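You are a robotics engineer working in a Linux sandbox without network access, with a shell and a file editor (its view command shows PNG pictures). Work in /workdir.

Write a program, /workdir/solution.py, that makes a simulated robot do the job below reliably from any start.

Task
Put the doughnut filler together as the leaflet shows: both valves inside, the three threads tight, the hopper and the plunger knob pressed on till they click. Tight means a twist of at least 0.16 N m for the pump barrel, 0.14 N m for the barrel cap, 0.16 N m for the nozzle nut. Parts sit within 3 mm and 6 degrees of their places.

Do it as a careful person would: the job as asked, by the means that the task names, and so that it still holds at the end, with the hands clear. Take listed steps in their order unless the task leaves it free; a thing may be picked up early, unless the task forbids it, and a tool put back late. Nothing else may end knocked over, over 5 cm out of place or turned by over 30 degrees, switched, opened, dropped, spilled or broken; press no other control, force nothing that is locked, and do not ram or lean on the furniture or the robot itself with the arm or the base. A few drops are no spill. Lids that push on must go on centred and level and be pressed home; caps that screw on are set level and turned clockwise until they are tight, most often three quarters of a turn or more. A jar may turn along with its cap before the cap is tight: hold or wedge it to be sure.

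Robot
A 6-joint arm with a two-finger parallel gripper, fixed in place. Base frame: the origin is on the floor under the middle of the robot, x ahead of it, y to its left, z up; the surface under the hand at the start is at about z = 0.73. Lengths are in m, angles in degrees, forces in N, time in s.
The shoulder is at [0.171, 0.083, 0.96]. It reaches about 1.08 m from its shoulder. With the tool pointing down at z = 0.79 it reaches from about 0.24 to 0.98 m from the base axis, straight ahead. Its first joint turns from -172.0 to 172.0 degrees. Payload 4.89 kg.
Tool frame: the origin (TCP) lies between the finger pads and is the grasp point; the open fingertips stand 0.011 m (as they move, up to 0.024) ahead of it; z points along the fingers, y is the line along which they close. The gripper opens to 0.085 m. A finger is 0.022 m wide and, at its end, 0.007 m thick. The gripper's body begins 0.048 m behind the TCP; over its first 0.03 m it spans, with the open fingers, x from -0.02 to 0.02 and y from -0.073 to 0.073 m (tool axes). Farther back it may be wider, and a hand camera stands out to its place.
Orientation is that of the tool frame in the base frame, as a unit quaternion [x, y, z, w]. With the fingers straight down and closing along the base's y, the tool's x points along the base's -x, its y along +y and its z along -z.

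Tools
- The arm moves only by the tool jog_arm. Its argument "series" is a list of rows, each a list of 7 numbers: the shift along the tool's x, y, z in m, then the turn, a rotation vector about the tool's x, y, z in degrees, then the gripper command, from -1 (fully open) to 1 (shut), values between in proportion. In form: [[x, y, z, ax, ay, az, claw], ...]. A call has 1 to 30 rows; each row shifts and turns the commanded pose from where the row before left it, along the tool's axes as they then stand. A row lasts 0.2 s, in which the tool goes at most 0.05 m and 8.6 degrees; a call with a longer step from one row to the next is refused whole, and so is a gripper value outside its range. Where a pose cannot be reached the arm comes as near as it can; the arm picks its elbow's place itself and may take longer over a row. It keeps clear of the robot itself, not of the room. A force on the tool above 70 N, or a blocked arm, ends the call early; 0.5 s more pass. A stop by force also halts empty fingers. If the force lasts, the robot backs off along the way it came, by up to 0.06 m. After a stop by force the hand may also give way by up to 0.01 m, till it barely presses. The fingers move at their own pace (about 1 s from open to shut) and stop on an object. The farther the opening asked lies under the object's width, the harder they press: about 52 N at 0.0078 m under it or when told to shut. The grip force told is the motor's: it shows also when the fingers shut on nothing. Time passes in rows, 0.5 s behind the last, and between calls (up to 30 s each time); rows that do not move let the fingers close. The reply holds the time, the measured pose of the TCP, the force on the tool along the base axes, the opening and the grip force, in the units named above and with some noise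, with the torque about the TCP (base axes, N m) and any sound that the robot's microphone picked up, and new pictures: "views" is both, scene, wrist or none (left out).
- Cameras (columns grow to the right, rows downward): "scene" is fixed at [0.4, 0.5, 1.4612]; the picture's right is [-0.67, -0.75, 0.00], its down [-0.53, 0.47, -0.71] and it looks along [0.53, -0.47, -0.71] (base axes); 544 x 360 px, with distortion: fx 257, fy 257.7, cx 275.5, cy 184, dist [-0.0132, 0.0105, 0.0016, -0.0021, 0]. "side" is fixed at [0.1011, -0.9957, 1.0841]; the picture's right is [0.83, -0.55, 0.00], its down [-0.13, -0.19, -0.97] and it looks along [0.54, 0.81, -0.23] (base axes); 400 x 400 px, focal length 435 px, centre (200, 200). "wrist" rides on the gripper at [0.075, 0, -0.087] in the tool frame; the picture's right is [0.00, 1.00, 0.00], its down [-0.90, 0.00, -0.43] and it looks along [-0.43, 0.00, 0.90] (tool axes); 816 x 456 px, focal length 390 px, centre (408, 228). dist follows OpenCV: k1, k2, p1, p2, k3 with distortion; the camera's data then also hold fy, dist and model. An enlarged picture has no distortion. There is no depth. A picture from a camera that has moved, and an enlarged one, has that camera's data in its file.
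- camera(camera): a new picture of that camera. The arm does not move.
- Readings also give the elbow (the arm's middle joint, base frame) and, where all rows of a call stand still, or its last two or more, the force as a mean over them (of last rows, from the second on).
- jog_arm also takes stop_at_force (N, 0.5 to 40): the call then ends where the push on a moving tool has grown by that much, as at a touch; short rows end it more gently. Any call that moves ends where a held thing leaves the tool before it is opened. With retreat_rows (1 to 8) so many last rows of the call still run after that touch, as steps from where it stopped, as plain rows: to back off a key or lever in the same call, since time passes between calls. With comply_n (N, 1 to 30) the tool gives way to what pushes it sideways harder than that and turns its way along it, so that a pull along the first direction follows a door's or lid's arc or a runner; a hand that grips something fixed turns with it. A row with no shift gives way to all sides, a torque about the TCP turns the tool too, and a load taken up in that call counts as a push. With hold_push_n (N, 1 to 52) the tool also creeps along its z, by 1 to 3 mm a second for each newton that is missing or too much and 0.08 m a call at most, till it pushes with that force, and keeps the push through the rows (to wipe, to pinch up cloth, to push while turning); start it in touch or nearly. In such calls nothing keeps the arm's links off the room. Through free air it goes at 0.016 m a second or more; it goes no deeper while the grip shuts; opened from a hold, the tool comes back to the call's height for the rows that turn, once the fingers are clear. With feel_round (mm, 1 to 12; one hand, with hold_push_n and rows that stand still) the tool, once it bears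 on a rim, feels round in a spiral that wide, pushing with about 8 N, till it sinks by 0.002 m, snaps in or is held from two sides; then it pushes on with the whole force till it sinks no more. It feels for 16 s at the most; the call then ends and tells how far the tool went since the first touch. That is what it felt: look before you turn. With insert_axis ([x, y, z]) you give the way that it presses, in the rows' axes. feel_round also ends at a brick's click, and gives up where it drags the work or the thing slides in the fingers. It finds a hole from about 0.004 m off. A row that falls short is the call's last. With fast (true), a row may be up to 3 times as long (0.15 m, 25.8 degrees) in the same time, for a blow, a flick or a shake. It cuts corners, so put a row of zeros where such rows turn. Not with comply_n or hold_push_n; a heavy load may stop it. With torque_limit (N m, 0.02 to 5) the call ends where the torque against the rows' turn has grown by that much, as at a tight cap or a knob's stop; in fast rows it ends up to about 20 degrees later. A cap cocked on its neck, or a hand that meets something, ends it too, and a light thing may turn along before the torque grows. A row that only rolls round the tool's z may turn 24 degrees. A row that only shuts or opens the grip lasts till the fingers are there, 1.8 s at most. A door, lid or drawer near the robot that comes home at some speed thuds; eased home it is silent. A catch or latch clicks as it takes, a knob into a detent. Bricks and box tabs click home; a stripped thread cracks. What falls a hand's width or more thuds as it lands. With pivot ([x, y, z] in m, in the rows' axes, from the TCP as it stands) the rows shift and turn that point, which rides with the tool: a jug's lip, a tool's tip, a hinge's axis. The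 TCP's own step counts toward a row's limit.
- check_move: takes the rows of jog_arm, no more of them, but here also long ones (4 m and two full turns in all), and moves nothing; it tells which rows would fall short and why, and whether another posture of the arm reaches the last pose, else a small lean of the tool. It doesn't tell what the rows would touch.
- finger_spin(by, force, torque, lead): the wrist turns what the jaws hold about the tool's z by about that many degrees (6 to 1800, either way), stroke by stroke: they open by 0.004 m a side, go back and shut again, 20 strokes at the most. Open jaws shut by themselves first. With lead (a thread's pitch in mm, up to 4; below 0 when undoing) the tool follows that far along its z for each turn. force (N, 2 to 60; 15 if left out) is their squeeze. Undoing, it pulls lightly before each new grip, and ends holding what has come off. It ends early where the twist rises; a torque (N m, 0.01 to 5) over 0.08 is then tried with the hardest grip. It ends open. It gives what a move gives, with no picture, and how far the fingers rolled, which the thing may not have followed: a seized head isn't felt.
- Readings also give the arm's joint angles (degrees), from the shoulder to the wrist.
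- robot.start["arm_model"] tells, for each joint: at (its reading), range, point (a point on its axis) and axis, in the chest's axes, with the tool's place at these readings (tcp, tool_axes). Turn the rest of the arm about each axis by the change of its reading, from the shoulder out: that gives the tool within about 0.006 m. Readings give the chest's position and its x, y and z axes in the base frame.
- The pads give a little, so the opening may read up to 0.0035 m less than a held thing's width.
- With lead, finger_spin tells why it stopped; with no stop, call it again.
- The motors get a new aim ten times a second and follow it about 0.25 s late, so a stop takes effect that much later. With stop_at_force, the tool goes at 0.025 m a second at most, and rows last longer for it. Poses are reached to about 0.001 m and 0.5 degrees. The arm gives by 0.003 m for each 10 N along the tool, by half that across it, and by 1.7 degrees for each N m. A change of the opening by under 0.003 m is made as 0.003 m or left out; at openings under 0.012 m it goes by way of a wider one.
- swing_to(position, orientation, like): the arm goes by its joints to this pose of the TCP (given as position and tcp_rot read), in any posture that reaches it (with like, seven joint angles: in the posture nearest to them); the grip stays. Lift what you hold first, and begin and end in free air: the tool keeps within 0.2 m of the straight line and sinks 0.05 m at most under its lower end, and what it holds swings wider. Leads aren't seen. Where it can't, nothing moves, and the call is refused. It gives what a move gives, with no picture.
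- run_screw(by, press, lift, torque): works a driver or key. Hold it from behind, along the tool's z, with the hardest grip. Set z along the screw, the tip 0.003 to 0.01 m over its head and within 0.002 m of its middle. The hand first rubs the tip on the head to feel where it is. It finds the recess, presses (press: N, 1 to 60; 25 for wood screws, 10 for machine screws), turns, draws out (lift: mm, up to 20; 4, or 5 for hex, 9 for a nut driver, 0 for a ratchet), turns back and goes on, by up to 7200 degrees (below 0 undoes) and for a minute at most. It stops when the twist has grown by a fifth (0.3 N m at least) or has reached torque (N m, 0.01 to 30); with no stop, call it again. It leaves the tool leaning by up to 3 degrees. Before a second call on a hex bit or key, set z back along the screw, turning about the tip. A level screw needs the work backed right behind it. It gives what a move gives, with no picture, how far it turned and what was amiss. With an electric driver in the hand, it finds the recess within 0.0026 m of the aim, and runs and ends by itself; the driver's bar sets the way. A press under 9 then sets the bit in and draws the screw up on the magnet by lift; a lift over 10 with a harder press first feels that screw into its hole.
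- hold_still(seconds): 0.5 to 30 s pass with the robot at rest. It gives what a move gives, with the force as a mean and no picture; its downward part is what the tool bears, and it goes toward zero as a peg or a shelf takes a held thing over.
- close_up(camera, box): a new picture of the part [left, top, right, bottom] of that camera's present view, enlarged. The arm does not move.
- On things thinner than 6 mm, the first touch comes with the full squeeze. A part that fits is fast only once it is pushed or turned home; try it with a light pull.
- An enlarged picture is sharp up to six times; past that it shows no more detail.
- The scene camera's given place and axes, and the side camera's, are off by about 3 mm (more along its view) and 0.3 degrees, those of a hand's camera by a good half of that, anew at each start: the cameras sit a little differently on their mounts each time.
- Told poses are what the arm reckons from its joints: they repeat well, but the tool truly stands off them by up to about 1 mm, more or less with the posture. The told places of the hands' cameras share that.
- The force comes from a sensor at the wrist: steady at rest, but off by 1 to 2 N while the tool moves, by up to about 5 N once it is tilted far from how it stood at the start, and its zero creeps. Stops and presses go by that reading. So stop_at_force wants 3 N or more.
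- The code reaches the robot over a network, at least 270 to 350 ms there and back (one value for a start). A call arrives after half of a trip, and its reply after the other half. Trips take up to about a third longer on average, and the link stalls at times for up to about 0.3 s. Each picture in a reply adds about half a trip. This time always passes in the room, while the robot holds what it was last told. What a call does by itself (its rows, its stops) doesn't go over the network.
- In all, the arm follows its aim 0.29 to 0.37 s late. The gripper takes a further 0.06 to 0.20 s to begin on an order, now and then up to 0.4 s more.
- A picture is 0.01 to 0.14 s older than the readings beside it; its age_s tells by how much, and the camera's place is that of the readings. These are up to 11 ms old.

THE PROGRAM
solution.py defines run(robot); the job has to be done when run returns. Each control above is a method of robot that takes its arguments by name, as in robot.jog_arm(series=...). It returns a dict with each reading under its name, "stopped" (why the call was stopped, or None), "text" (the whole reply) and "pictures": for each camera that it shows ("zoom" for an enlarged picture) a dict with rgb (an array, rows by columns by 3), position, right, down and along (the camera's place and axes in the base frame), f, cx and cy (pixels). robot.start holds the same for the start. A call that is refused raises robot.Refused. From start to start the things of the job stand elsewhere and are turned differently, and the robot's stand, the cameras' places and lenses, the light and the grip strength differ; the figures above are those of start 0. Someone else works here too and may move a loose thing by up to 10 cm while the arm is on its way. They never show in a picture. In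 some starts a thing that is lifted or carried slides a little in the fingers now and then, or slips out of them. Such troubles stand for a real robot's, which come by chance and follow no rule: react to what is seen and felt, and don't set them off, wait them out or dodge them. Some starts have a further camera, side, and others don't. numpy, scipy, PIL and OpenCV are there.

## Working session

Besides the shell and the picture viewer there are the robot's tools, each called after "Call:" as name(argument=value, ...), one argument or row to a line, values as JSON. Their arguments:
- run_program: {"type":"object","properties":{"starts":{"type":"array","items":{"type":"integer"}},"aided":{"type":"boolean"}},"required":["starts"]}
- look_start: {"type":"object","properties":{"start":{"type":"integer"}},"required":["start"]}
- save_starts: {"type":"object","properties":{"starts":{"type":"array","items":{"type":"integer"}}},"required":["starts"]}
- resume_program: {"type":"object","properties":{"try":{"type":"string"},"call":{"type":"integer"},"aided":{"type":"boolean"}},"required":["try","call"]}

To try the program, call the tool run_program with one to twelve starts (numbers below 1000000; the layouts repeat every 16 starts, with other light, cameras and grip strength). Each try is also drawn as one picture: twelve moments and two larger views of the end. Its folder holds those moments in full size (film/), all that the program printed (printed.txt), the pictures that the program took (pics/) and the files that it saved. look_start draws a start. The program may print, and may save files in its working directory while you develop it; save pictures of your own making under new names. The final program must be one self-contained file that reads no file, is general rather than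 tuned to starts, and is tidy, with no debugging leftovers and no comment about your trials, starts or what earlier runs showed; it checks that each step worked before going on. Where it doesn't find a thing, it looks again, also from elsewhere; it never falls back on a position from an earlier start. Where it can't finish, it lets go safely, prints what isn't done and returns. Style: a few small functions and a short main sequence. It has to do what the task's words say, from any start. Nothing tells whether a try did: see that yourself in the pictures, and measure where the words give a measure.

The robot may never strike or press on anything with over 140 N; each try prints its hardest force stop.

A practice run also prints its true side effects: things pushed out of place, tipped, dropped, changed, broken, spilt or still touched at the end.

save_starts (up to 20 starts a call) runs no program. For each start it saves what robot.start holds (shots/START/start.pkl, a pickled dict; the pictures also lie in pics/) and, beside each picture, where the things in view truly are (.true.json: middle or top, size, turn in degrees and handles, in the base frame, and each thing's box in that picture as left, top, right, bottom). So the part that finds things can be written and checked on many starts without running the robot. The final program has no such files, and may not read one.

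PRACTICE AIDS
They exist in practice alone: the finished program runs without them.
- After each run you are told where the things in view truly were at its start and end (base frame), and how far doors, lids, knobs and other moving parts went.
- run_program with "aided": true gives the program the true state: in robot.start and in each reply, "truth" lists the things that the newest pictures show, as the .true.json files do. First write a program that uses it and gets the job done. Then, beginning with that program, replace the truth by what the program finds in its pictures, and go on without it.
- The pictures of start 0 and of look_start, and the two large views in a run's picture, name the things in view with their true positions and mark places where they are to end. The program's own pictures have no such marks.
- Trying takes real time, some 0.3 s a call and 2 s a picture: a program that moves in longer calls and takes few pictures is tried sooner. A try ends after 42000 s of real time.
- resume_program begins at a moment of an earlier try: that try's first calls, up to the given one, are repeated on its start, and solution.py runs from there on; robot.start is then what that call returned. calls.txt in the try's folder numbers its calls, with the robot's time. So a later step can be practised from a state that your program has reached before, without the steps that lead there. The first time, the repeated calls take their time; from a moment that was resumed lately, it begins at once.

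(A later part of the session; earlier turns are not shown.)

Call:
run_program(
  starts=[80,81,83,84,86,87,88,89,90,92,93,94],
)

```text
start 80: the program ran to its end; ended at 1967 s after 1072 calls; force stops 1, the hardest at 70 N; side effects: none; picture: runs/019_start80/film.png
truly, at the start (base frame, m): filler base middle [0.576, -0.226, 0.76], turned -24.0 degrees; valve middle [0.779, 0.03, 0.748], turned 116.0 degrees; valve middle [0.687, -0.08, 0.748], turned 26.0 degrees; piston middle [0.734, -0.401, 0.791], turned -105.0 degrees; return spring middle [0.634, -0.546, 0.745], turned -73.0 degrees; filling nozzle middle [0.531, -0.548, 0.772], turned -78.0 degrees; hopper lid middle [0.434, 0.149, 0.747], turned -16.0 degrees; pump barrel middle [0.371, -0.397, 0.749], turned -177.0 degrees; barrel cap middle [0.768, -0.271, 0.738], turned 102.0 degrees; plunger knob middle [0.532, -0.378, 0.744], turned 149.0 degrees; nozzle nut middle [0.812, -0.461, 0.738], turned -2.0 degrees; hopper middle [0.666, 0.129, 0.776], turned 142.0 degrees; order ticket middle [0.598, -0.618, 0.769], turned -90.0 degrees; ticket holder middle [0.598, -0.618, 0.742], turned -90.0 degrees
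truly, at the end (base frame, m): filler base middle [0.576, -0.226, 0.76], turned -24.0 degrees; valve middle [0.653, -0.26, 0.789], turned 86.0 degrees; valve middle [0.507, -0.195, 0.789], turned 7.0 degrees; piston middle [0.586, -0.231, 0.837], turned -105.0 degrees; return spring middle [0.588, -0.231, 0.866], turned -14.0 degrees; filling nozzle middle [0.653, -0.26, 0.827], turned -57.0 degrees; hopper lid middle [0.507, -0.194, 0.921], turned -56.0 degrees; pump barrel middle [0.587, -0.231, 0.808], turned -153.0 degrees; barrel cap middle [0.587, -0.231, 0.843], turned 167.0 degrees; plunger knob middle [0.586, -0.231, 0.898], turned 158.0 degrees; nozzle nut middle [0.653, -0.26, 0.784], turned 161.0 degrees; hopper middle [0.507, -0.195, 0.846], turned 28.0 degrees; draining board middle [0.648, 0.04, 0.739], turned -90.0 degrees; piston holder middle [0.734, -0.401, 0.741], turned -105.0 degrees; leaflet middle [0.917, -0.168, 0.863], turned -91.0 degrees

start 81: the program ran to its end; ended at 2114 s after 1174 calls; force stops 0; side effects: none; picture: runs/019_start81/film.png
truly, at the start (base frame, m): filler base middle [0.589, -0.117, 0.76], turned -6.0 degrees; valve middle [0.558, -0.23, 0.748], turned -6.0 degrees; valve middle [0.62, 0.262, 0.748], turned 168.0 degrees; piston middle [0.598, -0.506, 0.791], turned -80.0 degrees; return spring middle [0.382, -0.195, 0.745], turned 36.0 degrees; filling nozzle middle [0.479, -0.391, 0.772], turned 97.0 degrees; hopper lid middle [0.395, 0.131, 0.747], turned -122.0 degrees; pump barrel middle [0.491, -0.275, 0.749], turned -53.0 degrees; barrel cap middle [0.569, -0.368, 0.738], turned 145.0 degrees; plunger knob middle [0.627, -0.587, 0.744], turned -139.0 degrees; nozzle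 nut middle [0.501, -0.48, 0.738], turned -124.0 degrees; hopper middle [0.678, 0.148, 0.776], turned -160.0 degrees
truly, at the end (base frame, m): filler base middle [0.589, -0.117, 0.76], turned -6.0 degrees; valve middle [0.514, -0.109, 0.789], turned -43.0 degrees; valve middle [0.673, -0.127, 0.789], turned -162.0 degrees; piston middle [0.601, -0.118, 0.837], turned -61.0 degrees; return spring middle [0.6, -0.119, 0.866], turned 57.0 degrees; filling nozzle middle [0.672, -0.127, 0.827], turned 136.0 degrees; hopper lid middle [0.513, -0.108, 0.921], turned -152.0 degrees; pump barrel middle [0.601, -0.119, 0.808], turned -143.0 degrees; barrel cap middle [0.601, -0.119, 0.843], turned -126.0 degrees; plunger knob middle [0.601, -0.118, 0.898], turned -149.0 degrees; nozzle nut middle [0.672, -0.127, 0.784], turned 31.0 degrees; hopper middle [0.513, -0.109, 0.846], turned 49.0 degrees; draining board middle [0.617, 0.056, 0.739], turned -86.0 degrees; leaflet middle [0.855, -0.236, 0.863], turned -85.0 degrees
valve: the valve is not where it was

start 83: the program did not end by itself; ended at 131 s after 66 calls; force stops 0; side effects: none; picture: runs/019_start83/film.png
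truly, at the start (base frame, m): filler base middle [0.57, -0.112, 0.76], turned -87.0 degrees; valve middle [0.53, 0.404, 0.748], turned 141.0 degrees; valve middle [0.459, -0.108, 0.748], turned 112.0 degrees; piston middle [0.641, -0.298, 0.791], turned -107.0 degrees; return spring middle [0.535, -0.312, 0.745], turned 46.0 degrees; filling nozzle middle [0.783, -0.351, 0.772], turned -167.0 degrees; hopper lid middle [0.666, 0.305, 0.747], turned -106.0 degrees; pump barrel middle [0.508, -0.421, 0.749], turned 149.0 degrees; barrel cap middle [0.387, -0.039, 0.738], turned 39.0 degrees; plunger knob middle [0.687, -0.017, 0.744], turned 180.0 degrees; nozzle nut middle [0.407, -0.213, 0.738], turned -92.0 degrees; hopper middle [0.636, 0.154, 0.802], turned -82.0 degrees; piston holder middle [0.641, -0.298, 0.741], turned -107.0 degrees; order ticket middle [0.548, -0.518, 0.769], turned -90.0 degrees; ticket holder middle [0.548, -0.518, 0.742], turned -90.0 degrees
truly, at the end (base frame, m): filler base middle [0.57, -0.112, 0.76], turned -87.0 degrees; valve middle [0.53, 0.404, 0.748], turned 141.0 degrees; valve middle [0.459, -0.108, 0.748], turned 112.0 degrees; piston middle [0.641, -0.298, 0.791], turned -107.0 degrees; return spring middle [0.535, -0.312, 0.745], turned 46.0 degrees; filling nozzle middle [0.783, -0.351, 0.772], turned -167.0 degrees; hopper lid middle [0.666, 0.305, 0.747], turned -106.0 degrees; pump barrel middle [0.508, -0.421, 0.749], turned 149.0 degrees; barrel cap middle [0.387, -0.039, 0.738], turned 39.0 degrees; plunger knob middle [0.687, -0.017, 0.744], turned 180.0 degrees; nozzle nut middle [0.407, -0.213, 0.738], turned -92.0 degrees; hopper middle [0.636, 0.154, 0.802], turned -82.0 degrees; piston holder middle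 [0.641, -0.298, 0.741], turned -107.0 degrees; draining board middle [0.593, 0.136, 0.739], turned -82.0 degrees; leaflet middle [0.855, -0.073, 0.863], turned -88.0 degrees; order ticket middle [0.548, -0.518, 0.769], turned -90.0 degrees

start 84: the program did not end by itself; ended at 94 s after 54 calls; force stops 0; side effects: none; picture: runs/019_start84/film.png
truly, at the start (base frame, m): filler base middle [0.706, 0.179, 0.76], turned 1.0 degrees; valve middle [0.562, 0.496, 0.748], turned 148.0 degrees; valve middle [0.513, 0.227, 0.748], turned -25.0 degrees; piston middle [0.756, 0.012, 0.791], turned -104.0 degrees; return spring middle [0.767, -0.148, 0.745], turned 63.0 degrees; filling nozzle middle [0.79, -0.088, 0.772], turned 175.0 degrees; hopper lid middle [0.454, 0.526, 0.747], turned 29.0 degrees; pump barrel middle [0.447, -0.058, 0.749], turned 100.0 degrees; barrel cap middle [0.586, 0.052, 0.738], turned 161.0 degrees; plunger knob middle [0.828, 0.059, 0.744], turned -172.0 degrees; nozzle nut middle [0.663, 0.02, 0.738], turned 91.0 degrees; hopper middle [0.79, 0.513, 0.775], turned 166.0 degrees; order ticket middle [0.648, -0.218, 0.769], turned -90.0 degrees; sealed chocolate doughnut middle [0.621, -0.331, 0.77], turned -90.0 degrees; ticket holder middle [0.648, -0.218, 0.742], turned -90.0 degrees; sealed pineapple doughnut middle [0.678, -0.331, 0.77], turned -90.0 degrees
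truly, at the end (base frame, m): filler base middle [0.706, 0.179, 0.76], turned 1.0 degrees; valve middle [0.562, 0.496, 0.748], turned 148.0 degrees; valve middle [0.513, 0.227, 0.748], turned -25.0 degrees; piston middle [0.756, 0.012, 0.791], turned -104.0 degrees; return spring middle [0.767, -0.148, 0.745], turned 63.0 degrees; filling nozzle middle [0.79, -0.088, 0.772], turned 175.0 degrees; hopper lid middle [0.454, 0.526, 0.747], turned 29.0 degrees; pump barrel middle [0.447, -0.058, 0.749], turned 100.0 degrees; barrel cap middle [0.586, 0.052, 0.738], turned 161.0 degrees; plunger knob middle [0.828, 0.059, 0.744], turned -172.0 degrees; nozzle nut middle [0.663, 0.02, 0.738], turned 91.0 degrees; hopper middle [0.79, 0.513, 0.775], turned 166.0 degrees; draining board middle [0.725, 0.402, 0.739], turned -76.0 degrees

start 86: the program did not end by itself; ended at 130 s after 65 calls; force stops 0; side effects: none; picture: runs/019_start86/film.png
truly, at the start (base frame, m): filler base middle [0.735, 0.111, 0.76], turned 78.0 degrees; valve middle [0.571, 0.139, 0.748], turned 47.0 degrees; valve middle [0.615, 0.189, 0.748], turned -71.0 degrees; piston middle [0.926, -0.032, 0.791], turned -123.0 degrees; return spring middle [0.887, 0.073, 0.745], turned 60.0 degrees; filling nozzle middle [0.752, -0.125, 0.772], turned 139.0 degrees; hopper lid middle [0.677, 0.561, 0.747], turned 145.0 degrees; pump barrel middle [0.578, 0.022, 0.749], turned -8.0 degrees; barrel cap middle [0.879, -0.151, 0.738], turned -116.0 degrees; plunger knob middle [0.542, 0.237, 0.744], turned -51.0 degrees; nozzle nut middle [0.63, -0.106, 0.738], turned 19.0 degrees; hopper middle [0.882, 0.573, 0.77], turned -78.0 degrees; order ticket middle [0.698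, -0.268, 0.769], turned -90.0 degrees; ticket holder middle [0.698, -0.268, 0.742], turned -90.0 degrees; sealed chocolate doughnut middle [0.671, -0.381, 0.77], turned -90.0 degrees
truly, at the end (base frame, m): filler base middle [0.735, 0.111, 0.76], turned 78.0 degrees; valve middle [0.571, 0.139, 0.748], turned 47.0 degrees; valve middle [0.615, 0.189, 0.748], turned -71.0 degrees; piston middle [0.926, -0.032, 0.791], turned -123.0 degrees; return spring middle [0.887, 0.073, 0.745], turned 60.0 degrees; filling nozzle middle [0.752, -0.125, 0.772], turned 139.0 degrees; hopper lid middle [0.677, 0.561, 0.747], turned 145.0 degrees; pump barrel middle [0.578, 0.022, 0.749], turned -8.0 degrees; barrel cap middle [0.879, -0.151, 0.738], turned -116.0 degrees; plunger knob middle [0.542, 0.237, 0.744], turned -51.0 degrees; nozzle nut middle [0.63, -0.106, 0.738], turned 19.0 degrees; hopper middle [0.882, 0.573, 0.77], turned -78.0 degrees; draining board middle [0.748, 0.39, 0.739], turned -90.0 degrees; piston holder middle [0.926, -0.032, 0.741], turned -123.0 degrees; leaflet middle [1.021, 0.245, 0.863], turned -91.0 degrees; order ticket middle [0.698, -0.268, 0.769], turned -90.0 degrees

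start 87: the program ran to its end; ended at 2081 s after 1102 calls; force stops 0; side effects: none; picture: runs/019_start87/film.png
truly, at the start (base frame, m): filler base middle [0.579, 0.139, 0.76], turned 93.0 degrees; valve middle [0.684, 0.126, 0.748], turned 96.0 degrees; valve middle [0.65, 0.587, 0.748], turned -20.0 degrees; piston middle [0.71, -0.039, 0.791], turned -98.0 degrees; return spring middle [0.329, 0.013, 0.745], turned -136.0 degrees; filling nozzle middle [0.704, 0.258, 0.772], turned -166.0 degrees; hopper lid middle [0.415, 0.648, 0.747], turned 7.0 degrees; pump barrel middle [0.415, 0.089, 0.749], turned 30.0 degrees; barrel cap middle [0.383, 0.33, 0.738], turned 28.0 degrees; plunger knob middle [0.615, -0.119, 0.744], turned -80.0 degrees; nozzle nut middle [0.535, -0.083, 0.738], turned -6.0 degrees; hopper middle [0.673, 0.38, 0.802], turned -101.0 degrees; draining board middle [0.626, 0.376, 0.739], turned -101.0 degrees
truly, at the end (base frame, m): filler base middle [0.579, 0.139, 0.76], turned 93.0 degrees; valve middle [0.583, 0.062, 0.789], turned 86.0 degrees; valve middle [0.575, 0.223, 0.789], turned -50.0 degrees; piston middle [0.578, 0.151, 0.837], turned -78.0 degrees; return spring middle [0.579, 0.151, 0.866], turned -15.0 degrees; filling nozzle middle [0.575, 0.222, 0.827], turned -126.0 degrees; hopper lid middle [0.582, 0.063, 0.921], turned -53.0 degrees; pump barrel middle [0.578, 0.151, 0.808], turned -132.0 degrees; barrel cap middle [0.578, 0.151, 0.843], turned 74.0 degrees; plunger knob middle [0.578, 0.151, 0.898], turned -47.0 degrees; nozzle nut middle [0.575, 0.223, 0.784], turned 106.0 degrees; hopper middle [0.583, 0.063, 0.846], turned -130.0 degrees; piston holder middle [0.71, -0.039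, 0.741], turned -98.0 degrees; leaflet middle [0.866, 0.184, 0.863], turned -93.0 degrees; order ticket middle [0.548, -0.218, 0.769], turned -90.0 degrees; ticket holder middle [0.548, -0.218, 0.742], turned -90.0 degrees

start 88: the program ran to its end; ended at 1924 s after 1047 calls; force stops 0; side effects: none; picture: runs/019_start88/film.png
truly, at the start (base frame, m): filler base middle [0.529, -0.253, 0.76], turned 13.0 degrees; valve middle [0.784, -0.154, 0.748], turned -143.0 degrees; valve middle [0.717, -0.234, 0.748], turned 157.0 degrees; piston middle [0.771, -0.482, 0.791], turned -71.0 degrees; return spring middle [0.576, -0.394, 0.745], turned -114.0 degrees; filling nozzle middle [0.358, -0.416, 0.772], turned -45.0 degrees; hopper lid middle [0.729, 0.138, 0.747], turned -145.0 degrees; pump barrel middle [0.645, -0.461, 0.749], turned -36.0 degrees; barrel cap middle [0.429, -0.421, 0.738], turned -4.0 degrees; plunger knob middle [0.535, -0.671, 0.744], turned -34.0 degrees; nozzle nut middle [0.716, -0.346, 0.738], turned -121.0 degrees; hopper middle [0.653, -0.068, 0.802], turned -95.0 degrees; draining board middle [0.607, -0.076, 0.739], turned -95.0 degrees
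truly, at the end (base frame, m): filler base middle [0.529, -0.253, 0.76], turned 13.0 degrees; valve middle [0.611, -0.235, 0.789], turned 177.0 degrees; valve middle [0.455, -0.27, 0.789], turned 137.0 degrees; piston middle [0.541, -0.25, 0.837], turned -71.0 degrees; return spring middle [0.541, -0.249, 0.866], turned -111.0 degrees; filling nozzle middle [0.611, -0.234, 0.827], turned -12.0 degrees; hopper lid middle [0.455, -0.269, 0.921], turned 165.0 degrees; pump barrel middle [0.541, -0.25, 0.808], turned -157.0 degrees; barrel cap middle [0.541, -0.25, 0.843], turned 68.0 degrees; plunger knob middle [0.541, -0.25, 0.898], turned -34.0 degrees; nozzle nut middle [0.611, -0.234, 0.784], turned -1.0 degrees; hopper middle [0.455, -0.27, 0.846], turned -108.0 degrees; draining board middle [0.608, -0.077, 0.739], turned -95.0 degrees

start 89: the program did not end by itself; ended at 133 s after 66 calls; force stops 0; side effects: none; picture: runs/019_start89/film.png
truly, at the start (base frame, m): filler base middle [0.425, -0.16, 0.76], turned 178.0 degrees; valve middle [0.462, -0.27, 0.748], turned 150.0 degrees; valve middle [0.713, -0.184, 0.748], turned -26.0 degrees; piston middle [0.664, -0.512, 0.791], turned -99.0 degrees; return spring middle [0.64, -0.6, 0.745], turned -167.0 degrees; filling nozzle middle [0.629, -0.249, 0.772], turned 32.0 degrees; hopper lid middle [0.607, 0.23, 0.747], turned -71.0 degrees; pump barrel middle [0.425, -0.473, 0.749], turned -156.0 degrees; barrel cap middle [0.418, -0.339, 0.738], turned -29.0 degrees; plunger knob middle [0.549, -0.289, 0.744], turned 129.0 degrees; nozzle nut middle [0.389, -0.556, 0.738], turned -173.0 degrees; hopper middle [0.614, 0.076, 0.775], turned -147.0 degrees; draining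 board middle [0.643, -0.013, 0.739], turned -90.0 degrees
truly, at the end (base frame, m): filler base middle [0.425, -0.16, 0.76], turned 178.0 degrees; valve middle [0.462, -0.27, 0.748], turned 150.0 degrees; valve middle [0.713, -0.184, 0.748], turned -26.0 degrees; piston middle [0.664, -0.512, 0.791], turned -99.0 degrees; return spring middle [0.64, -0.6, 0.745], turned -167.0 degrees; filling nozzle middle [0.629, -0.249, 0.772], turned 32.0 degrees; hopper lid middle [0.607, 0.23, 0.747], turned -71.0 degrees; pump barrel middle [0.425, -0.473, 0.749], turned -156.0 degrees; barrel cap middle [0.418, -0.339, 0.738], turned -29.0 degrees; plunger knob middle [0.549, -0.289, 0.744], turned 129.0 degrees; nozzle nut middle [0.389, -0.556, 0.738], turned -173.0 degrees; hopper middle [0.614, 0.076, 0.775], turned -147.0 degrees; draining board middle [0.643, -0.013, 0.739], turned -90.0 degrees

start 90: the program did not end by itself; ended at 142 s after 66 calls; force stops 0; side effects: none; picture: runs/019_start90/film.png
truly, at the start (base frame, m): filler base middle [0.571, -0.237, 0.76], turned -90.0 degrees; valve middle [0.463, 0.021, 0.748], turned 104.0 degrees; valve middle [0.669, -0.062, 0.748], turned -112.0 degrees; piston middle [0.705, -0.376, 0.791], turned -113.0 degrees; return spring middle [0.568, -0.489, 0.745], turned -139.0 degrees; filling nozzle middle [0.402, -0.233, 0.772], turned 16.0 degrees; hopper lid middle [0.348, 0.143, 0.747], turned -99.0 degrees; pump barrel middle [0.691, -0.228, 0.749], turned 143.0 degrees; barrel cap middle [0.779, -0.555, 0.738], turned 105.0 degrees; plunger knob middle [0.465, -0.346, 0.744], turned 178.0 degrees; nozzle nut middle [0.661, -0.464, 0.738], turned -10.0 degrees; hopper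 middle [0.437, -0.071, 0.77], turned -12.0 degrees; order ticket middle [0.548, -0.618, 0.769], turned -90.0 degrees; ticket holder middle [0.548, -0.618, 0.742], turned -90.0 degrees; piston holder middle [0.705, -0.376, 0.741], turned -113.0 degrees; sealed chocolate doughnut middle [0.521, -0.731, 0.77], turned -90.0 degrees
truly, at the end (base frame, m): filler base middle [0.571, -0.237, 0.76], turned -90.0 degrees; valve middle [0.463, 0.021, 0.748], turned 104.0 degrees; valve middle [0.669, -0.062, 0.748], turned -112.0 degrees; piston middle [0.705, -0.376, 0.791], turned -113.0 degrees; return spring middle [0.568, -0.489, 0.745], turned -139.0 degrees; filling nozzle middle [0.402, -0.233, 0.772], turned 16.0 degrees; hopper lid middle [0.348, 0.143, 0.747], turned -99.0 degrees; pump barrel middle [0.691, -0.228, 0.749], turned 143.0 degrees; barrel cap middle [0.779, -0.555, 0.738], turned 105.0 degrees; plunger knob middle [0.465, -0.346, 0.744], turned 178.0 degrees; nozzle nut middle [0.661, -0.464, 0.738], turned -10.0 degrees; hopper middle [0.437, -0.071, 0.77], turned -12.0 degrees; piston holder middle [0.705, -0.376, 0.741], turned -113.0 degrees; leaflet middle [0.861, -0.233, 0.863], turned -88.0 degrees; draining board middle [0.598, 0.04, 0.739], turned -90.0 degrees; order ticket middle [0.548, -0.618, 0.769], turned -90.0 degrees

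start 92: the program ran to its end; ended at 2264 s after 1058 calls; force stops 0; side effects: none; picture: runs/019_start92/film.png
truly, at the start (base frame, m): filler base middle [0.635, -0.118, 0.76], turned -88.0 degrees; valve middle [0.464, -0.062, 0.748], turned -4.0 degrees; valve middle [0.574, -0.276, 0.748], turned 36.0 degrees; piston middle [0.719, -0.397, 0.791], turned -88.0 degrees; return spring middle [0.656, -0.324, 0.745], turned -37.0 degrees; filling nozzle middle [0.526, -0.171, 0.772], turned 151.0 degrees; hopper lid middle [0.556, 0.259, 0.747], turned -52.0 degrees; pump barrel middle [0.897, -0.42, 0.749], turned -166.0 degrees; barrel cap middle [0.532, -0.479, 0.738], turned 144.0 degrees; plunger knob middle [0.475, -0.263, 0.744], turned 180.0 degrees; nozzle nut middle [0.366, -0.367, 0.738], turned 109.0 degrees; hopper middle [0.731, 0.217, 0.77], turned 124.0 degrees; draining board middle [0.648, 0.09, 0.739], turned -90.0 degrees
truly, at the end (base frame, m): filler base middle [0.635, -0.118, 0.76], turned -88.0 degrees; valve middle [0.633, -0.042, 0.789], turned 6.0 degrees; valve middle [0.637, -0.202, 0.789], turned -22.0 degrees; piston middle [0.635, -0.13, 0.837], turned -78.0 degrees; return spring middle [0.635, -0.13, 0.866], turned -26.0 degrees; filling nozzle middle [0.637, -0.202, 0.827], turned 162.0 degrees; hopper lid middle [0.632, -0.042, 0.921], turned -82.0 degrees; pump barrel middle [0.635, -0.13, 0.808], turned 40.0 degrees; barrel cap middle [0.635, -0.13, 0.843], turned -114.0 degrees; plunger knob middle [0.635, -0.13, 0.898], turned -160.0 degrees; nozzle nut middle [0.637, -0.202, 0.784], turned -136.0 degrees; hopper middle [0.633, -0.042, 0.846], turned 73.0 degrees; draining board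 middle [0.648, 0.09, 0.739], turned -90.0 degrees; leaflet middle [0.888, -0.127, 0.863], turned -86.0 degrees
valve: the valve is not where it was

start 93: the program ran to its end; ended at 2038 s after 1082 calls; force stops 0; side effects: none; picture: runs/019_start93/film.png
truly, at the start (base frame, m): filler base middle [0.578, -0.185, 0.76], turned -90.0 degrees; valve middle [0.411, -0.045, 0.748], turned -146.0 degrees; valve middle [0.512, 0.156, 0.748], turned 124.0 degrees; piston middle [0.677, -0.389, 0.791], turned -88.0 degrees; return spring middle [0.56, -0.51, 0.745], turned -19.0 degrees; filling nozzle middle [0.614, -0.512, 0.772], turned 63.0 degrees; hopper lid middle [0.576, 0.251, 0.747], turned 162.0 degrees; pump barrel middle [0.69, -0.229, 0.749], turned -78.0 degrees; barrel cap middle [0.702, -0.14, 0.738], turned 4.0 degrees; plunger knob middle [0.435, -0.443, 0.744], turned -65.0 degrees; nozzle nut middle [0.606, -0.366, 0.738], turned -88.0 degrees; hopper middle [0.389, -0.203, 0.77], turned 78.0 degrees; draining board middle [0.598, 0.04, 0.739], turned -90.0 degrees
truly, at the end (base frame, m): filler base middle [0.578, -0.185, 0.76], turned -90.0 degrees; valve middle [0.578, -0.11, 0.789], turned -46.0 degrees; valve middle [0.577, -0.27, 0.789], turned 84.0 degrees; piston middle [0.577, -0.197, 0.837], turned -84.0 degrees; return spring middle [0.578, -0.196, 0.866], turned 11.0 degrees; filling nozzle middle [0.577, -0.269, 0.827], turned 73.0 degrees; hopper lid middle [0.578, -0.109, 0.921], turned 122.0 degrees; pump barrel middle [0.578, -0.197, 0.808], turned -142.0 degrees; barrel cap middle [0.578, -0.197, 0.843], turned 60.0 degrees; plunger knob middle [0.577, -0.197, 0.898], turned -35.0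 degrees; nozzle nut middle [0.578, -0.269, 0.784], turned 112.0 degrees; hopper middle [0.578, -0.109, 0.846], turned 50.0 degrees; draining board middle [0.598, 0.04, 0.739], turned -90.0 degrees; leaflet middle [0.859, -0.249, 0.863], turned -86.0 degrees; piston holder middle [0.677, -0.389, 0.741], turned -88.0 degrees
barrel: the barrel is not where it was

start 94: the program did not end by itself; ended at 133 s after 66 calls; force stops 0; side effects: none; picture: runs/019_start94/film.png
truly, at the start (base frame, m): filler base middle [0.626, -0.16, 0.76], turned 88.0 degrees; valve middle [0.743, -0.071, 0.748], turned -66.0 degrees; valve middle [0.769, -0.161, 0.748], turned -14.0 degrees; piston middle [0.715, -0.507, 0.791], turned -87.0 degrees; return spring middle [0.632, -0.338, 0.745], turned 17.0 degrees; filling nozzle middle [0.761, -0.343, 0.772], turned 162.0 degrees; hopper lid middle [0.806, 0.259, 0.747], turned 179.0 degrees; pump barrel middle [0.552, -0.332, 0.749], turned -43.0 degrees; barrel cap middle [0.655, -0.422, 0.738], turned 105.0 degrees; plunger knob middle [0.736, -0.272, 0.744], turned 58.0 degrees; nozzle nut middle [0.459, -0.206, 0.738], turned -111.0 degrees; hopper middle [0.72, 0.071, 0.802], turned -114.0 degrees; draining board middle [0.674, 0.079, 0.739], turned -114.0 degrees
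truly, at the end (base frame, m): filler base middle [0.626, -0.16, 0.76], turned 88.0 degrees; valve middle [0.743, -0.071, 0.748], turned -66.0 degrees; valve middle [0.769, -0.161, 0.748], turned -14.0 degrees; piston middle [0.715, -0.507, 0.791], turned -87.0 degrees; return spring middle [0.632, -0.338, 0.745], turned 17.0 degrees; filling nozzle middle [0.761, -0.343, 0.772], turned 162.0 degrees; hopper lid middle [0.806, 0.259, 0.747], turned 179.0 degrees; pump barrel middle [0.552, -0.332, 0.749], turned -43.0 degrees; barrel cap middle [0.655, -0.422, 0.738], turned 105.0 degrees; plunger knob middle [0.736, -0.272, 0.744], turned 58.0 degrees; nozzle nut middle [0.459, -0.206, 0.738], turned -111.0 degrees; hopper middle [0.72, 0.071, 0.802], turned -114.0 degrees; draining board middle [0.674, 0.079, 0.739], turned -114.0 degrees; leaflet middle [0.967, -0.185, 0.863], turned -90.0 degrees; piston holder middle [0.715, -0.507, 0.741], turned -87.0 degrees
```

```bash
cd /workdir; free -m; cat /sys/fs/cgroup/memory.max /sys/fs/cgroup/memory.peak /sys/fs/cgroup/memory.events 2>/dev/null; for s in 83 84 86 89 90 94; do echo == $s; ls runs/019_start$s | tr '\n' ' '; tail -5 runs/019_start$s/printed.txt; tail -3 runs/019_start$s/log.txt; tail -2 runs/019_start$s/calls.txt; done; df -h /workdir | tail -1; du -sh runs
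```

```text
               total        used        free      shared  buff/cache   available
Mem:            3984         359        3444          13         407        3624
Swap:              0           0           0
== 83
calls.txt film film.png log.txt pics printed.txt solution.py   find base 0.49 ([569.5, -112.7, 735.0], 0.0) 18
65 130.5 s jog_arm
66 130.8 s camera
== 84
calls.txt film film.png log.txt pics printed.txt solution.py 53 93.2 s jog_arm
54 93.5 s camera
== 86
calls.txt film film.png log.txt pics printed.txt solution.py   find base 0.47 ([735.0, 112.6, 735.0], 0.0) 18
64 129.3 s jog_arm
65 129.7 s camera
== 89
calls.txt film film.png log.txt pics printed.txt solution.py   find base 0.49 ([426.7, -163.7, 735.0], 0.0) 18
65 132.5 s jog_arm
66 132.9 s camera
== 90
calls.txt film film.png log.txt pics printed.txt solution.py   find base 0.5 ([570.7, -235.8, 735.0], 0.0) 18
65 141.7 s jog_arm
66 142.0 s camera
== 94
calls.txt film film.png log.txt pics printed.txt solution.py   find base 0.41 ([624.5, -157.1, 734.9], 0.0) 18
65 132.2 s jog_arm
66 132.5 s camera
/dev/vda        252G  3.7G   78G   5% /
2.3G	runs
```

View /workdir/runs/019_start80/film.png

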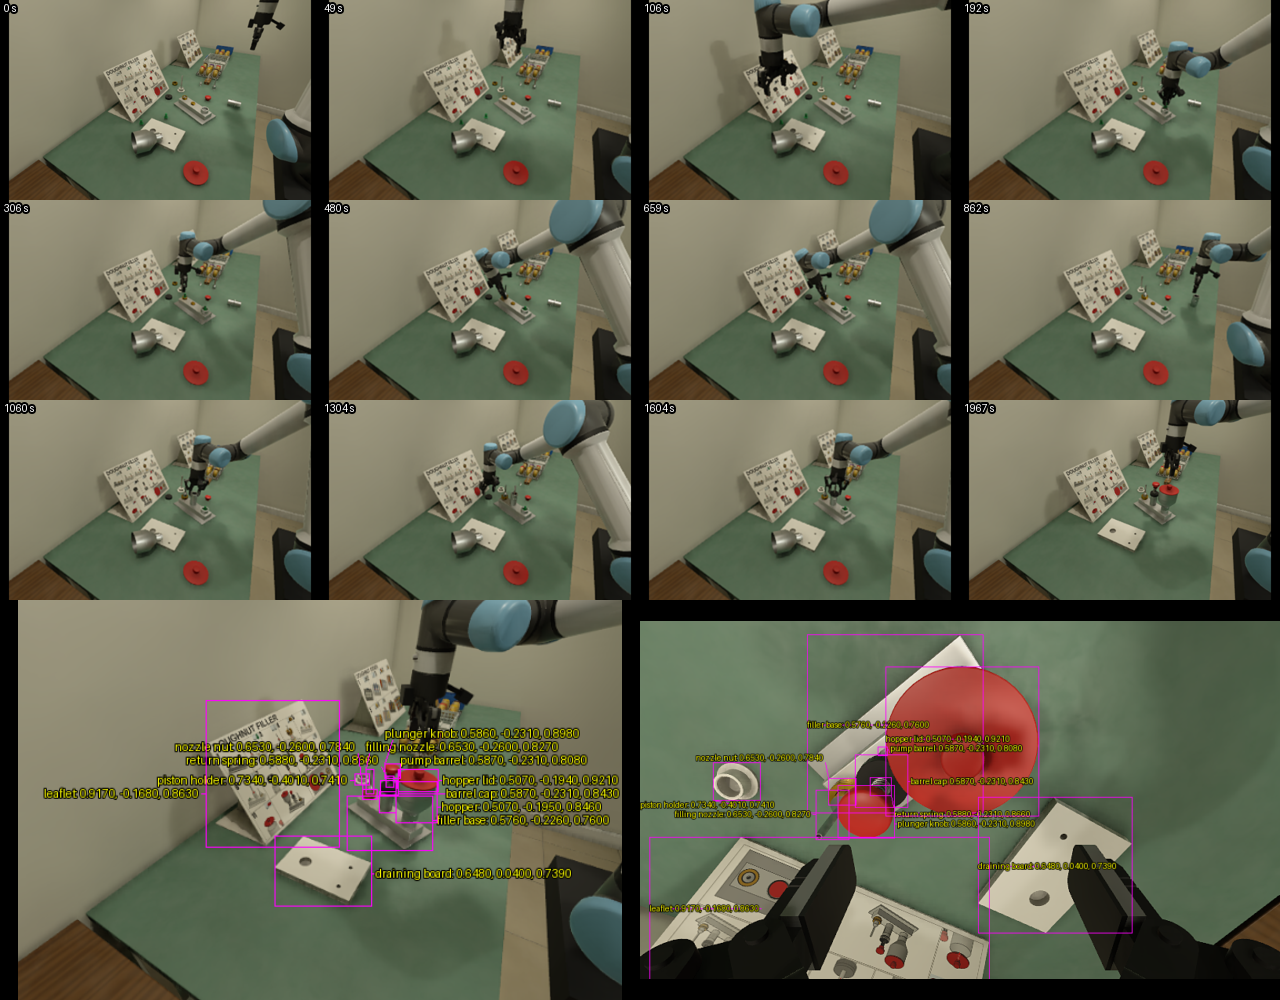

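```bash
cd /workdir && for s in 80 81 87 88 92 93; do echo == $s; grep -E "CHECK|tighten|heard|!!|70 N|above|left the|feel" runs/019_start$s/log.txt | grep -v "^ push" | sed -E 's/F\[[^]]*\]//; s/mf: \[[^]]*\]//; s/ w[0-9.]+\/[0-9]+//; s/ z[0-9.]+//; s/ +/ /g' | cut -c1-110 | tr '\n' ';'; echo; done
```

```text
== 80
CHECK valve True 1.7 tilt 0.2 t232 ;CHECK valve True 1.3 tilt 0.0 t307 ;CHECK nozzle True 1.2 tilt 0.3 t371 ; tighten True;CHECK nut True 1.4 tilt 0.3 t768 ; tighten True;CHECK barrel True 0.3 tilt 0.1 t1212 ;CHECK piston True 0.9 tilt 0.1 t1290 ; tighten True;CHECK cap True 1.0 tilt 0.8 t1655 ;CHECK spring True -2.1 tilt 1.2 t1724 ; ~ t1770 | heard: snap;CHECK knob True 1.1 tilt 0.9 t1794 ; ~ t1882 | heard: snap | stops so far: 1, the hardest at 70 N | stopped in row 5: the force on the tool passed; ~ t1883 stops so far: 1, the hardest at 70 N | stopped in row 3: the held thing left the tool; the commanded ;CHECK hopper True 0.2 tilt 0.1 t1899 ; ~ t1939 stops so far: 1, the hardest at 70 N | stopped in row 10: F;CHECK lid True -0.2 tilt 0.3 t1967 ;
== 81
 !! grasp the valve is not where it was;CHECK valve False -41.1 tilt 0.0 t176 ;CHECK valve True 0.5 tilt 0.6 t425 ;CHECK valve True 0.4 tilt 0.1 t502 ;CHECK nozzle True 0.0 tilt 0.4 t560 ; tighten True;CHECK nut True 1.0 tilt 0.1 t953 ; tighten True;CHECK barrel True -0.2 tilt 0.1 t1356 ;CHECK piston True 0.6 tilt 0.4 t1430 ; tighten True;CHECK cap True 0.5 tilt 0.2 t1815 ;CHECK spring True -1.2 tilt 1.6 t1873 ; ~ t1920 | heard: snap;CHECK knob True 0.6 tilt 1.0 t1944 ; ~ t2034 | heard: snap; ~ t2036 stopped in row 3: the held thing left the tool; the commanded pose is now the measured one;CHECK hopper True 0.1 tilt 0.3 t2051 ;CHECK lid True -0.2 tilt 0.3 t2113 ;
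== 87
CHECK valve True 1.3 tilt 0.4 t399 ;CHECK valve True 1.6 tilt 1.1 t475 ;CHECK nozzle True 0.5 tilt 0.4 t537 ; tighten True;CHECK nut True 1.1 tilt 0.2 t957 ; tighten True;CHECK barrel True 0.4 tilt 0.0 t1365 ;CHECK piston True -0.1 tilt 0.9 t1441 ; tighten True;CHECK cap True 0.7 tilt 1.1 t1785 ;CHECK spring True -1.9 tilt 0.7 t1853 ; ~ t1906 | heard: snap;CHECK knob True 1.2 tilt 0.5 t1930 ; ~ t1994 | heard: snap; ~ t1995 stopped in row 3: the held thing left the tool; the commanded pose is now the measured one;CHECK hopper True -0.2 tilt 0.2 t2009 ;CHECK lid True -0.6 tilt 0.2 t2080 ;
== 88
CHECK valve True -0.2 tilt 0.4 t237 ;CHECK valve True 0.5 tilt 0.4 t309 ;CHECK nozzle True -0.1 tilt 0.3 t372 ; tighten True;CHECK nut True 1.1 tilt 0.7 t727 ; tighten True;CHECK barrel True -0.1 tilt 0.2 t1177 ;CHECK piston True 0.6 tilt 1.0 t1252 ; tighten True;CHECK cap True 0.5 tilt 0.5 t1636 ;CHECK spring True 0.2 tilt 1.5 t1696 ; ~ t1746 | heard: snap;CHECK knob True 0.5 tilt 1.3 t1771 ; ~ t1831 | heard: snap; ~ t1832 stopped in row 3: the held thing left the tool; the commanded pose is now the measured one;CHECK hopper True 0.2 tilt 0.1 t1848 ;CHECK lid True -0.5 tilt 0.5 t1924 ;
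== 92
CHECK valve True 1.3 tilt 0.3 t246 ; !! grasp the valve is not where it was;CHECK valve False -41.1 tilt 0.0 t264 ;CHECK valve True 2.0 tilt 0.6 t487 ;CHECK nozzle True 0.2 tilt 0.2 t553 ; tighten True;CHECK nut True 1.0 tilt 0.2 t992 ; tighten True;CHECK barrel True -0.0 tilt 0.2 t1430 ;CHECK piston True 0.5 tilt 0.6 t1519 ; tighten True;CHECK cap True 0.6 tilt 0.7 t1905 ;CHECK spring True -0.1 tilt 0.2 t1973 ; ~ t2022 | heard: snap;CHECK knob True 0.2 tilt 1.4 t2051 ; ~ t2167 | heard: snap; ~ t2169 stopped in row 3: the held thing left the tool; the commanded pose is now the measured one;CHECK hopper True 0.0 tilt 0.1 t2185 ;CHECK lid True -0.2 tilt 0.1 t2263 ;
== 93
CHECK valve True 0.6 tilt 0.2 t267 ;CHECK valve True 1.0 tilt 1.0 t344 ;CHECK nozzle True 0.2 tilt 0.6 t403 ; tighten True;CHECK nut True 0.6 tilt 1.5 t763 ; !! fetch the barrel is not where it was;CHECK barrel False -21.4 tilt 91.9 t785 ; tighten True;CHECK barrel True -0.1 tilt 0.3 t1301 ;CHECK piston True -0.4 tilt 0.6 t1378 ; tighten True;CHECK cap True 0.1 tilt 0.7 t1731 ;CHECK spring True 0.5 tilt 0.3 t1794 ; ~ t1842 | heard: snap;CHECK knob True 0.6 tilt 0.3 t1867 ; ~ t1954 | heard: snap; ~ t1956 stopped in row 4: the held thing left the tool; the commanded pose is now the measured one;CHECK hopper True -0.0 tilt 0.2 t1971 ;CHECK lid True -0.7 tilt 0.9 t2037 ;
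```

```bash
cd /workdir && for s in 80 81 88; do echo == $s; awk '/STATE 8/{f=1} f' runs/019_start$s/log.txt | grep -v -E "fit#|find" | cut -c1-150; done; awk '/STATE 10/{f=1} f' runs/019_start92/log.txt | cut -c1-150
```

```text
== 80
STATE 8 time 1723.5
 grasp knob t1745 z40.1 F[-0.7, -0.4, 0.1] w39.2/51 inhand [-0.4, 0.1, 39.9] lean 0.0
    ~ t1763 z194.2 F[-0.3, -0.6, 0.8] w39.2/52 stopped in row 10: F
 lower gap 1.3 off [0.4, -0.6] tilt 0.0 t1763 z194.2 F[-0.3, -0.6, 0.8] w39.2/52
 push 20  t1766 z193.8 F[-1.1, 0.4, 20.3] w39.2/52 foot 153.9 mean force: [-1.21, 0.15, 18.06]
    ~ t1770 z192.7 F[-0.5, 0.1, 34.6] w39.2/52 mf: [-0.65, 0.56, 33.14] | heard: snap
 push 35  t1770 z192.7 F[-0.5, 0.1, 34.6] w39.2/52 foot 152.8 mean force: [-0.65, 0.56, 33.14] | heard: snap
CHECK knob True 1.1 tilt 0.9 t1794 z235.0 F[-0.7, -0.7, 0.1] w85.1/0
STATE 9 time 1794.3
 grasp hopper t1830 z63.1 F[-2.1, -1.3, 0.4] w5.9/53 inhand [89.9, -47.1, 100.5] lean 37.0
    ~ t1850 z198.3 F[-1.1, -0.1, 2.5] w5.9/53 stopped in row 4: F
 lower gap 11.5 off [-0.6, 0.6] tilt 0.0 t1850 z198.3 F[-1.1, -0.1, 2.5] w5.9/53
    ~ t1856 z188.4 F[-0.9, -0.4, 3.2] w5.9/52 mf: [-0.12, 1.03, 7.58] | the tool went since the first touch: [-0.0007, 0.0005, -0.0098] | stopped in r
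 push 10 feel t1856 z188.4 F[-0.9, -0.4, 3.2] w5.9/52 foot 52.4 
    ~ t1876 z193.7 F[-1.2, -0.6, 1.3] w84.0/1 stopped in row 6: F
 push 20  t1880 z192.8 F[-1.5, 0.3, 19.8] w83.6/11 foot None mean force: [-2.24, 0.17, 18.09]
    ~ t1882 z193.4 F[-1.4, 0.5, 8.3] w80.8/2 mf: [-3.19, 1.49, 29.21] | heard: snap | stops so far: 1, the hardest at 70 N | stopped in row 5: the for
 push 35  t1882 z193.4 F[-1.4, 0.5, 8.3] w80.8/2 foot None 
    ~ t1883 z229.2 F[-0.9, -0.2, -0.8] w82.3/0 stops so far: 1, the hardest at 70 N | stopped in row 3: the held thing left the tool; the commanded po
CHECK hopper True 0.2 tilt 0.1 t1899 z231.1 F[-1.1, -0.4, 0.4] w85.1/0
STATE 10 time 1899.0
 grasp lid t1922 z44.8 F[-1.2, -0.2, 0.9] w25.5/54 inhand [-0.2, 0.1, 44.7] lean 0.0
    ~ t1939 z218.8 F[-1.4, -0.5, 0.3] w25.5/54 stops so far: 1, the hardest at 70 N | stopped in row 10: F
 lower gap -0.9 off [0.2, -0.4] tilt 0.0 t1939 z218.8 F[-1.4, -0.5, 0.3] w25.5/54
 push 15  t1942 z218.8 F[-4.0, 1.7, 14.8] w25.5/54 foot 174.1 mean force: [-3.72, 1.58, 13.92] | stops so far: 1, the hardest at 70 N
CHECK lid True -0.2 tilt 0.3 t1967 z289.6 F[-1.2, -0.4, 0.1] w85.1/0
STATE 11 time 1966.6
== 81
STATE 8 time 1873.2
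 grasp knob t1896 z39.2 F[-0.3, -1.3, 0.6] w38.9/48 inhand [0.1, -0.3, 39.2] lean 0.0
    ~ t1916 z194.1 F[-0.5, -1.3, 1.2] w38.9/48 stopped in row 9: F
 lower gap 1.9 off [0.2, -0.5] tilt 0.0 t1916 z194.1 F[-0.5, -1.3, 1.2] w38.9/48
    ~ t1920 z192.4 F[-0.5, -0.7, 18.1] w38.9/48 mf: [-1.36, -0.63, 17.6] | heard: snap
 push 20  t1920 z192.4 F[-0.5, -0.7, 18.1] w38.9/48 foot 153.2 mean force: [-1.36, -0.63, 17.6] | heard: snap
CHECK knob True 0.6 tilt 1.0 t1944 z234.9 F[-0.5, -1.2, -0.2] w85.3/0
STATE 9 time 1943.7
 grasp hopper t1983 z54.2 F[-0.6, -1.1, 1.7] w6.3/48 inhand [87.5, -47.4, 100.9] lean 45.0
    ~ t2007 z195.7 F[-1.2, -0.2, 0.2] w6.3/47 stopped in row 5: F
 lower gap 10.6 off [1.2, 0.1] tilt 0.0 t2007 z195.7 F[-1.2, -0.2, 0.2] w6.3/47
    ~ t2012 z185.8 F[-1.9, -0.2, 2.4] w6.3/47 mf: [-0.88, 0.35, 5.21] | the tool went since the first touch: [0.001, -0.0018, -0.01] | stopped in row 
 push 10 feel t2012 z185.8 F[-1.9, -0.2, 2.4] w6.3/47 foot 51.2 
    ~ t2031 z192.9 F[-0.6, -0.9, 2.0] w84.4/0 stopped in row 6: F
    ~ t2034 z189.2 F[1.7, 6.2, 17.6] w83.6/9 mf: [0.07, 3.52, 17.0] | heard: snap
 push 20  t2034 z189.2 F[1.7, 6.2, 17.6] w83.6/9 foot None mean force: [0.07, 3.52, 17.0] | heard: snap
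    ~ t2036 z216.4 F[-0.3, -0.5, -0.1] w84.0/0 stopped in row 3: the held thing left the tool; the commanded pose is now the measured one
CHECK hopper True 0.1 tilt 0.3 t2051 z231.8 F[-0.6, -0.9, 0.1] w84.0/0
STATE 10 time 2051.4
 grasp lid t2070 z44.9 F[-1.0, -0.7, 0.6] w25.6/48 inhand [0.2, -0.3, 44.8] lean 0.0
    ~ t2087 z218.6 F[-1.2, -1.1, 0.7] w25.6/48 stopped in row 9: F
 lower gap -1.1 off [0.4, -0.1] tilt 0.0 t2087 z218.6 F[-1.2, -1.1, 0.7] w25.6/48
 push 15  t2091 z218.6 F[-4.3, 0.5, 15.1] w25.6/48 foot 173.8 mean force: [-3.81, 0.27, 13.84]
CHECK lid True -0.2 tilt 0.3 t2113 z290.1 F[-1.4, -1.3, 0.1] w84.8/0
STATE 11 time 2113.3
== 88
STATE 8 time 1695.9
 grasp knob t1720 z39.6 F[-0.3, 0.4, 0.6] w39.2/60 inhand [-0.2, -0.6, 39.1] lean 0.0
    ~ t1740 z193.9 F[-0.2, 0.0, 0.8] w39.2/60 stopped in row 10: F
 lower gap 1.8 off [0.4, -0.2] tilt 0.0 t1740 z193.9 F[-0.2, 0.0, 0.8] w39.2/60
 push 20  t1743 z192.7 F[-0.5, -0.4, 18.4] w39.2/60 foot 153.6 mean force: [-0.88, 0.22, 17.89]
    ~ t1746 z192.1 F[-2.4, 1.1, 35.8] w39.2/60 mf: [-2.24, 1.0, 33.17] | heard: snap
 push 35  t1746 z192.1 F[-2.4, 1.1, 35.8] w39.2/60 foot 153.0 mean force: [-2.24, 1.0, 33.17] | heard: snap
CHECK knob True 0.5 tilt 1.3 t1771 z235.3 F[-0.7, 0.1, -0.2] w85.1/0
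STATE 9 time 1770.9
 grasp hopper t1793 z145.1 F[-1.9, 0.8, 0.6] w4.8/57 inhand [42.0, -46.6, 130.7] lean 20.0
    ~ t1814 z189.3 F[-1.6, 0.2, -0.1] w4.8/57 stopped in row 9: F
 lower gap 0.6 off [0.3, 0.6] tilt 0.0 t1814 z189.3 F[-1.6, 0.2, -0.1] w4.8/57
    ~ t1827 z193.9 F[-0.4, 0.1, 1.1] w84.8/0 stopped in row 6: F
    ~ t1831 z190.4 F[-0.5, 1.5, 15.0] w87.2/9 mf: [-1.32, 1.65, 17.93] | heard: snap
 push 20  t1831 z190.4 F[-0.5, 1.5, 15.0] w87.2/9 foot None mean force: [-1.32, 1.65, 17.93] | heard: snap
    ~ t1832 z214.6 F[-0.5, -0.2, -0.9] w84.5/1 stopped in row 3: the held thing left the tool; the commanded pose is now the measured one
CHECK hopper True 0.2 tilt 0.1 t1848 z230.6 F[-0.6, 0.6, -0.4] w84.0/0
STATE 10 time 1848.2
 grasp lid t1872 z45.5 F[-0.6, 0.4, -0.1] w25.6/60 inhand [0.6, -0.7, 45.2] lean 0.0
    ~ t1892 z223.1 F[-0.6, 0.6, -1.0] w25.6/60 stopped in row 7: F
 lower gap 2.9 off [0.2, 0.2] tilt 0.0 t1892 z223.1 F[-0.6, 0.6, -1.0] w25.6/60
 push 15  t1896 z219.0 F[-0.4, 0.8, 15.5] w25.6/59 foot 173.8 mean force: [-3.99, 2.24, 12.12]
 push 25  t1899 z219.0 F[-1.7, 2.4, 25.5] w25.6/60 foot 173.8 mean force: [-2.19, 2.92, 23.95]
CHECK lid True -0.5 tilt 0.5 t1924 z290.1 F[-0.8, -0.3, -0.7] w85.1/0
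STATE 11 time 1923.6
STATE 10 time 2185.3
   fit#95 lid grasp 0.62 moved [0.7, -0.0, 0.0] 0.0 tilt 0.0 z 0.0
   fit#96 lid grasp 0.66 moved [0.1, -0.1, 0.0] 0.0 tilt 0.0 z 0.1
 grasp lid t2208 z44.9 F[-0.2, 0.6, 0.2] w25.5/51 inhand [0.3, -0.3, 44.8] lean 0.0
   fit#97 lid check_held 0.69 moved [0.1, 0.1, 0.0] 0.0 tilt 0.0 z 30.3
   fit#98 lid check_held 0.71 moved [-0.0, -0.1, 0.0] 0.0 tilt 0.5 z 201.5
   fit#98 base insert 0.75 moved [-0.0, 0.3, -0.0] 0.0 tilt 0.1 z 0.0
   fit#99 hopper insert 0.85 moved [0.2, -0.1, 0.0] 0.0 tilt 0.0 z 50.5
    ~ t2230 z218.6 F[-0.8, 0.0, 0.4] w25.5/52 stopped in row 10: F
 lower gap -1.1 off [-0.1, 0.1] tilt 0.0 t2230 z218.6 F[-0.8, 0.0, 0.4] w25.5/52
 push 15  t2234 z218.6 F[-3.7, 1.3, 13.5] w25.5/52 foot 173.8 mean force: [-3.52, 1.14, 13.65]
   fit#99 base check 0.56 moved [0.1, -0.6, -0.0] 0.0 tilt 0.1 z 0.0
   fit#100 lid check 0.71 moved [-0.7, 0.3, -0.2] 0.2 tilt 0.1 z 174.7
   fit#101 lid check 0.7 moved [-0.7, 0.3, -5.2] 0.1 tilt 0.0 z 174.7
CHECK lid True -0.2 tilt 0.1 t2263 z289.9 F[-0.9, -0.2, -0.7] w84.8/0
STATE 11 time 2262.9
```

```bash
cd /workdir && for s in 87 81 92 93; do echo == $s; awk '/find /{printf "%s %s@%s%s%s/%s; ",$2,$3,$4,$5,$(NF-1),$NF} /confirm/{printf "[confirm %s %s]; ",$2,$4} /STOCK|!!/{print "\n" $0}' runs/019_start$s/log.txt; echo; done
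```

```text
== 87
base 0.57@([579.0,139.2,0.0)/18; leaflet 0.3@([837.2,215.1,26.0)/18; board 0.41@([623.6,375.9,0.0)/18; hopper 0.44@([673.4,379.4,0.0)/18; lid 0.3@([413.2,645.6,0.0)/18; barrel 0.39@([413.5,88.7,90.0)/18; holder 0.42@([708.9,-37.7,0.0)/18; cap 0.61@([380.9,329.6,0.0)/18; knob 0.5@([614.1,-118.0,0.0)/18; nut 0.58@([533.9,-82.8,0.0)/18; piston 0.36@([709.6,-38.2,0.0)/18; nozzle 0.4@([703.6,257.5,0.0)/18; spring 0.56@([328.2,13.3,0.0)/18; valve 0.31@([681.6,126.4,0.0)/18; valve 0.31@([681.6,126.4,0.0)/18; lid 0.3@([413.2,645.6,0.0)/18; [confirm lid 0.61]; piston 0.37@([728.5,356.6,89.0)/18; [confirm piston 0.26]; piston 0.27@([926.0,414.9,0.0)/3; [confirm piston 0.15]; piston 0.36@([709.6,-38.2,0.0)/18; [confirm piston 0.58]; valve 0.31@([681.6,126.4,0.0)/18; [confirm valve 0.61]; valve 0.25@([649.5,587.2,0.0)/18; [confirm valve 0.6]; 
STOCK mount [-0.4, 0.5, -1.0] [0.28, 0.34, -0.03]

== 81
base 0.53@([588.3,-117.4,0.0)/18; leaflet 0.7@([834.5,-238.1,30.0)/18; board 0.64@([615.8,56.1,0.0)/18; hopper 0.54@([676.5,147.5,90.0)/18; lid 0.59@([393.3,130.5,0.0)/18; barrel 0.4@([490.3,-274.6,91.0)/18; holder 0.63@([597.2,-505.8,0.0)/18; cap 0.61@([567.6,-368.1,0.0)/18; knob 0.5@([626.1,-586.4,0.0)/18; nut 0.69@([500.4,-479.2,0.0)/18; piston 0.58@([597.7,-506.2,0.0)/18; nozzle 0.56@([478.0,-390.5,0.0)/18; spring 0.56@([381.0,-194.4,0.0)/18; valve 0.53@([557.1,-229.2,0.0)/18; valve 0.44@([619.3,262.4,0.0)/18; 
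STOCK mount [0.8, 0.7, 1.3] [0.08, 0.08, 0.01]

  !! grasp the valve is not where it was
valve 0.5@([649.7,-279.7,99.0)/4; [confirm valve 0.43]; 
== 92
base 0.6@([633.6,-117.9,0.0)/18; leaflet 0.54@([864.4,-129.6,29.0)/18; board 0.67@([647.2,89.5,0.0)/18; hopper 0.54@([730.3,216.1,68.0)/18; lid 0.6@([555.6,258.5,0.0)/18; barrel 0.39@([896.8,-421.4,91.0)/18; holder 0.56@([719.1,-398.2,0.0)/18; cap 0.62@([531.4,-480.1,0.0)/18; knob 0.64@([473.6,-263.2,0.0)/18; nut 0.69@([365.1,-367.7,0.0)/18; piston 0.56@([719.3,-398.5,0.0)/18; nozzle 0.59@([525.0,-172.1,0.0)/18; spring 0.53@([655.5,-324.3,0.0)/18; valve 0.53@([462.6,-61.8,0.0)/18; valve 0.48@([573.0,-275.9,0.0)/18; 
STOCK mount [-0.7, -0.6, -0.8] [0.21, 0.18, -0.07]

  !! grasp the valve is not where it was
valve 0.5@([498.6,-335.5,104.0)/4; [confirm valve 0.55]; 
== 93
base 0.47@([577.3,-184.9,0.0)/18; leaflet 0.55@([834.4,-249.3,28.0)/18; board 0.62@([597.7,39.4,0.0)/18; hopper 0.46@([388.0,-203.3,68.0)/18; lid 0.59@([575.7,250.7,0.0)/18; barrel 0.36@([689.5,-229.0,90.0)/18; holder 0.57@([675.9,-389.2,0.0)/18; cap 0.55@([701.2,-141.0,0.0)/18; knob 0.64@([433.2,-443.6,0.0)/18; nut 0.61@([605.7,-366.1,0.0)/18; piston 0.42@([675.9,-388.8,0.0)/18; nozzle 0.43@([613.4,-512.6,0.0)/18; spring 0.35@([559.5,-510.2,0.0)/18; valve 0.47@([410.0,-45.1,0.0)/18; valve 0.43@([511.4,155.5,0.0)/18; spring 0.35@([559.5,-510.2,0.0)/18; [confirm spring 0.57]; 
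STOCK mount [-1.0, 0.3, 0.0] [0.2, 0.03, -0.01]

  !! fetch the barrel is not where it was
barrel 0.41@([686.8,-297.7,91.0)/4; [confirm barrel 0.41]; 
```

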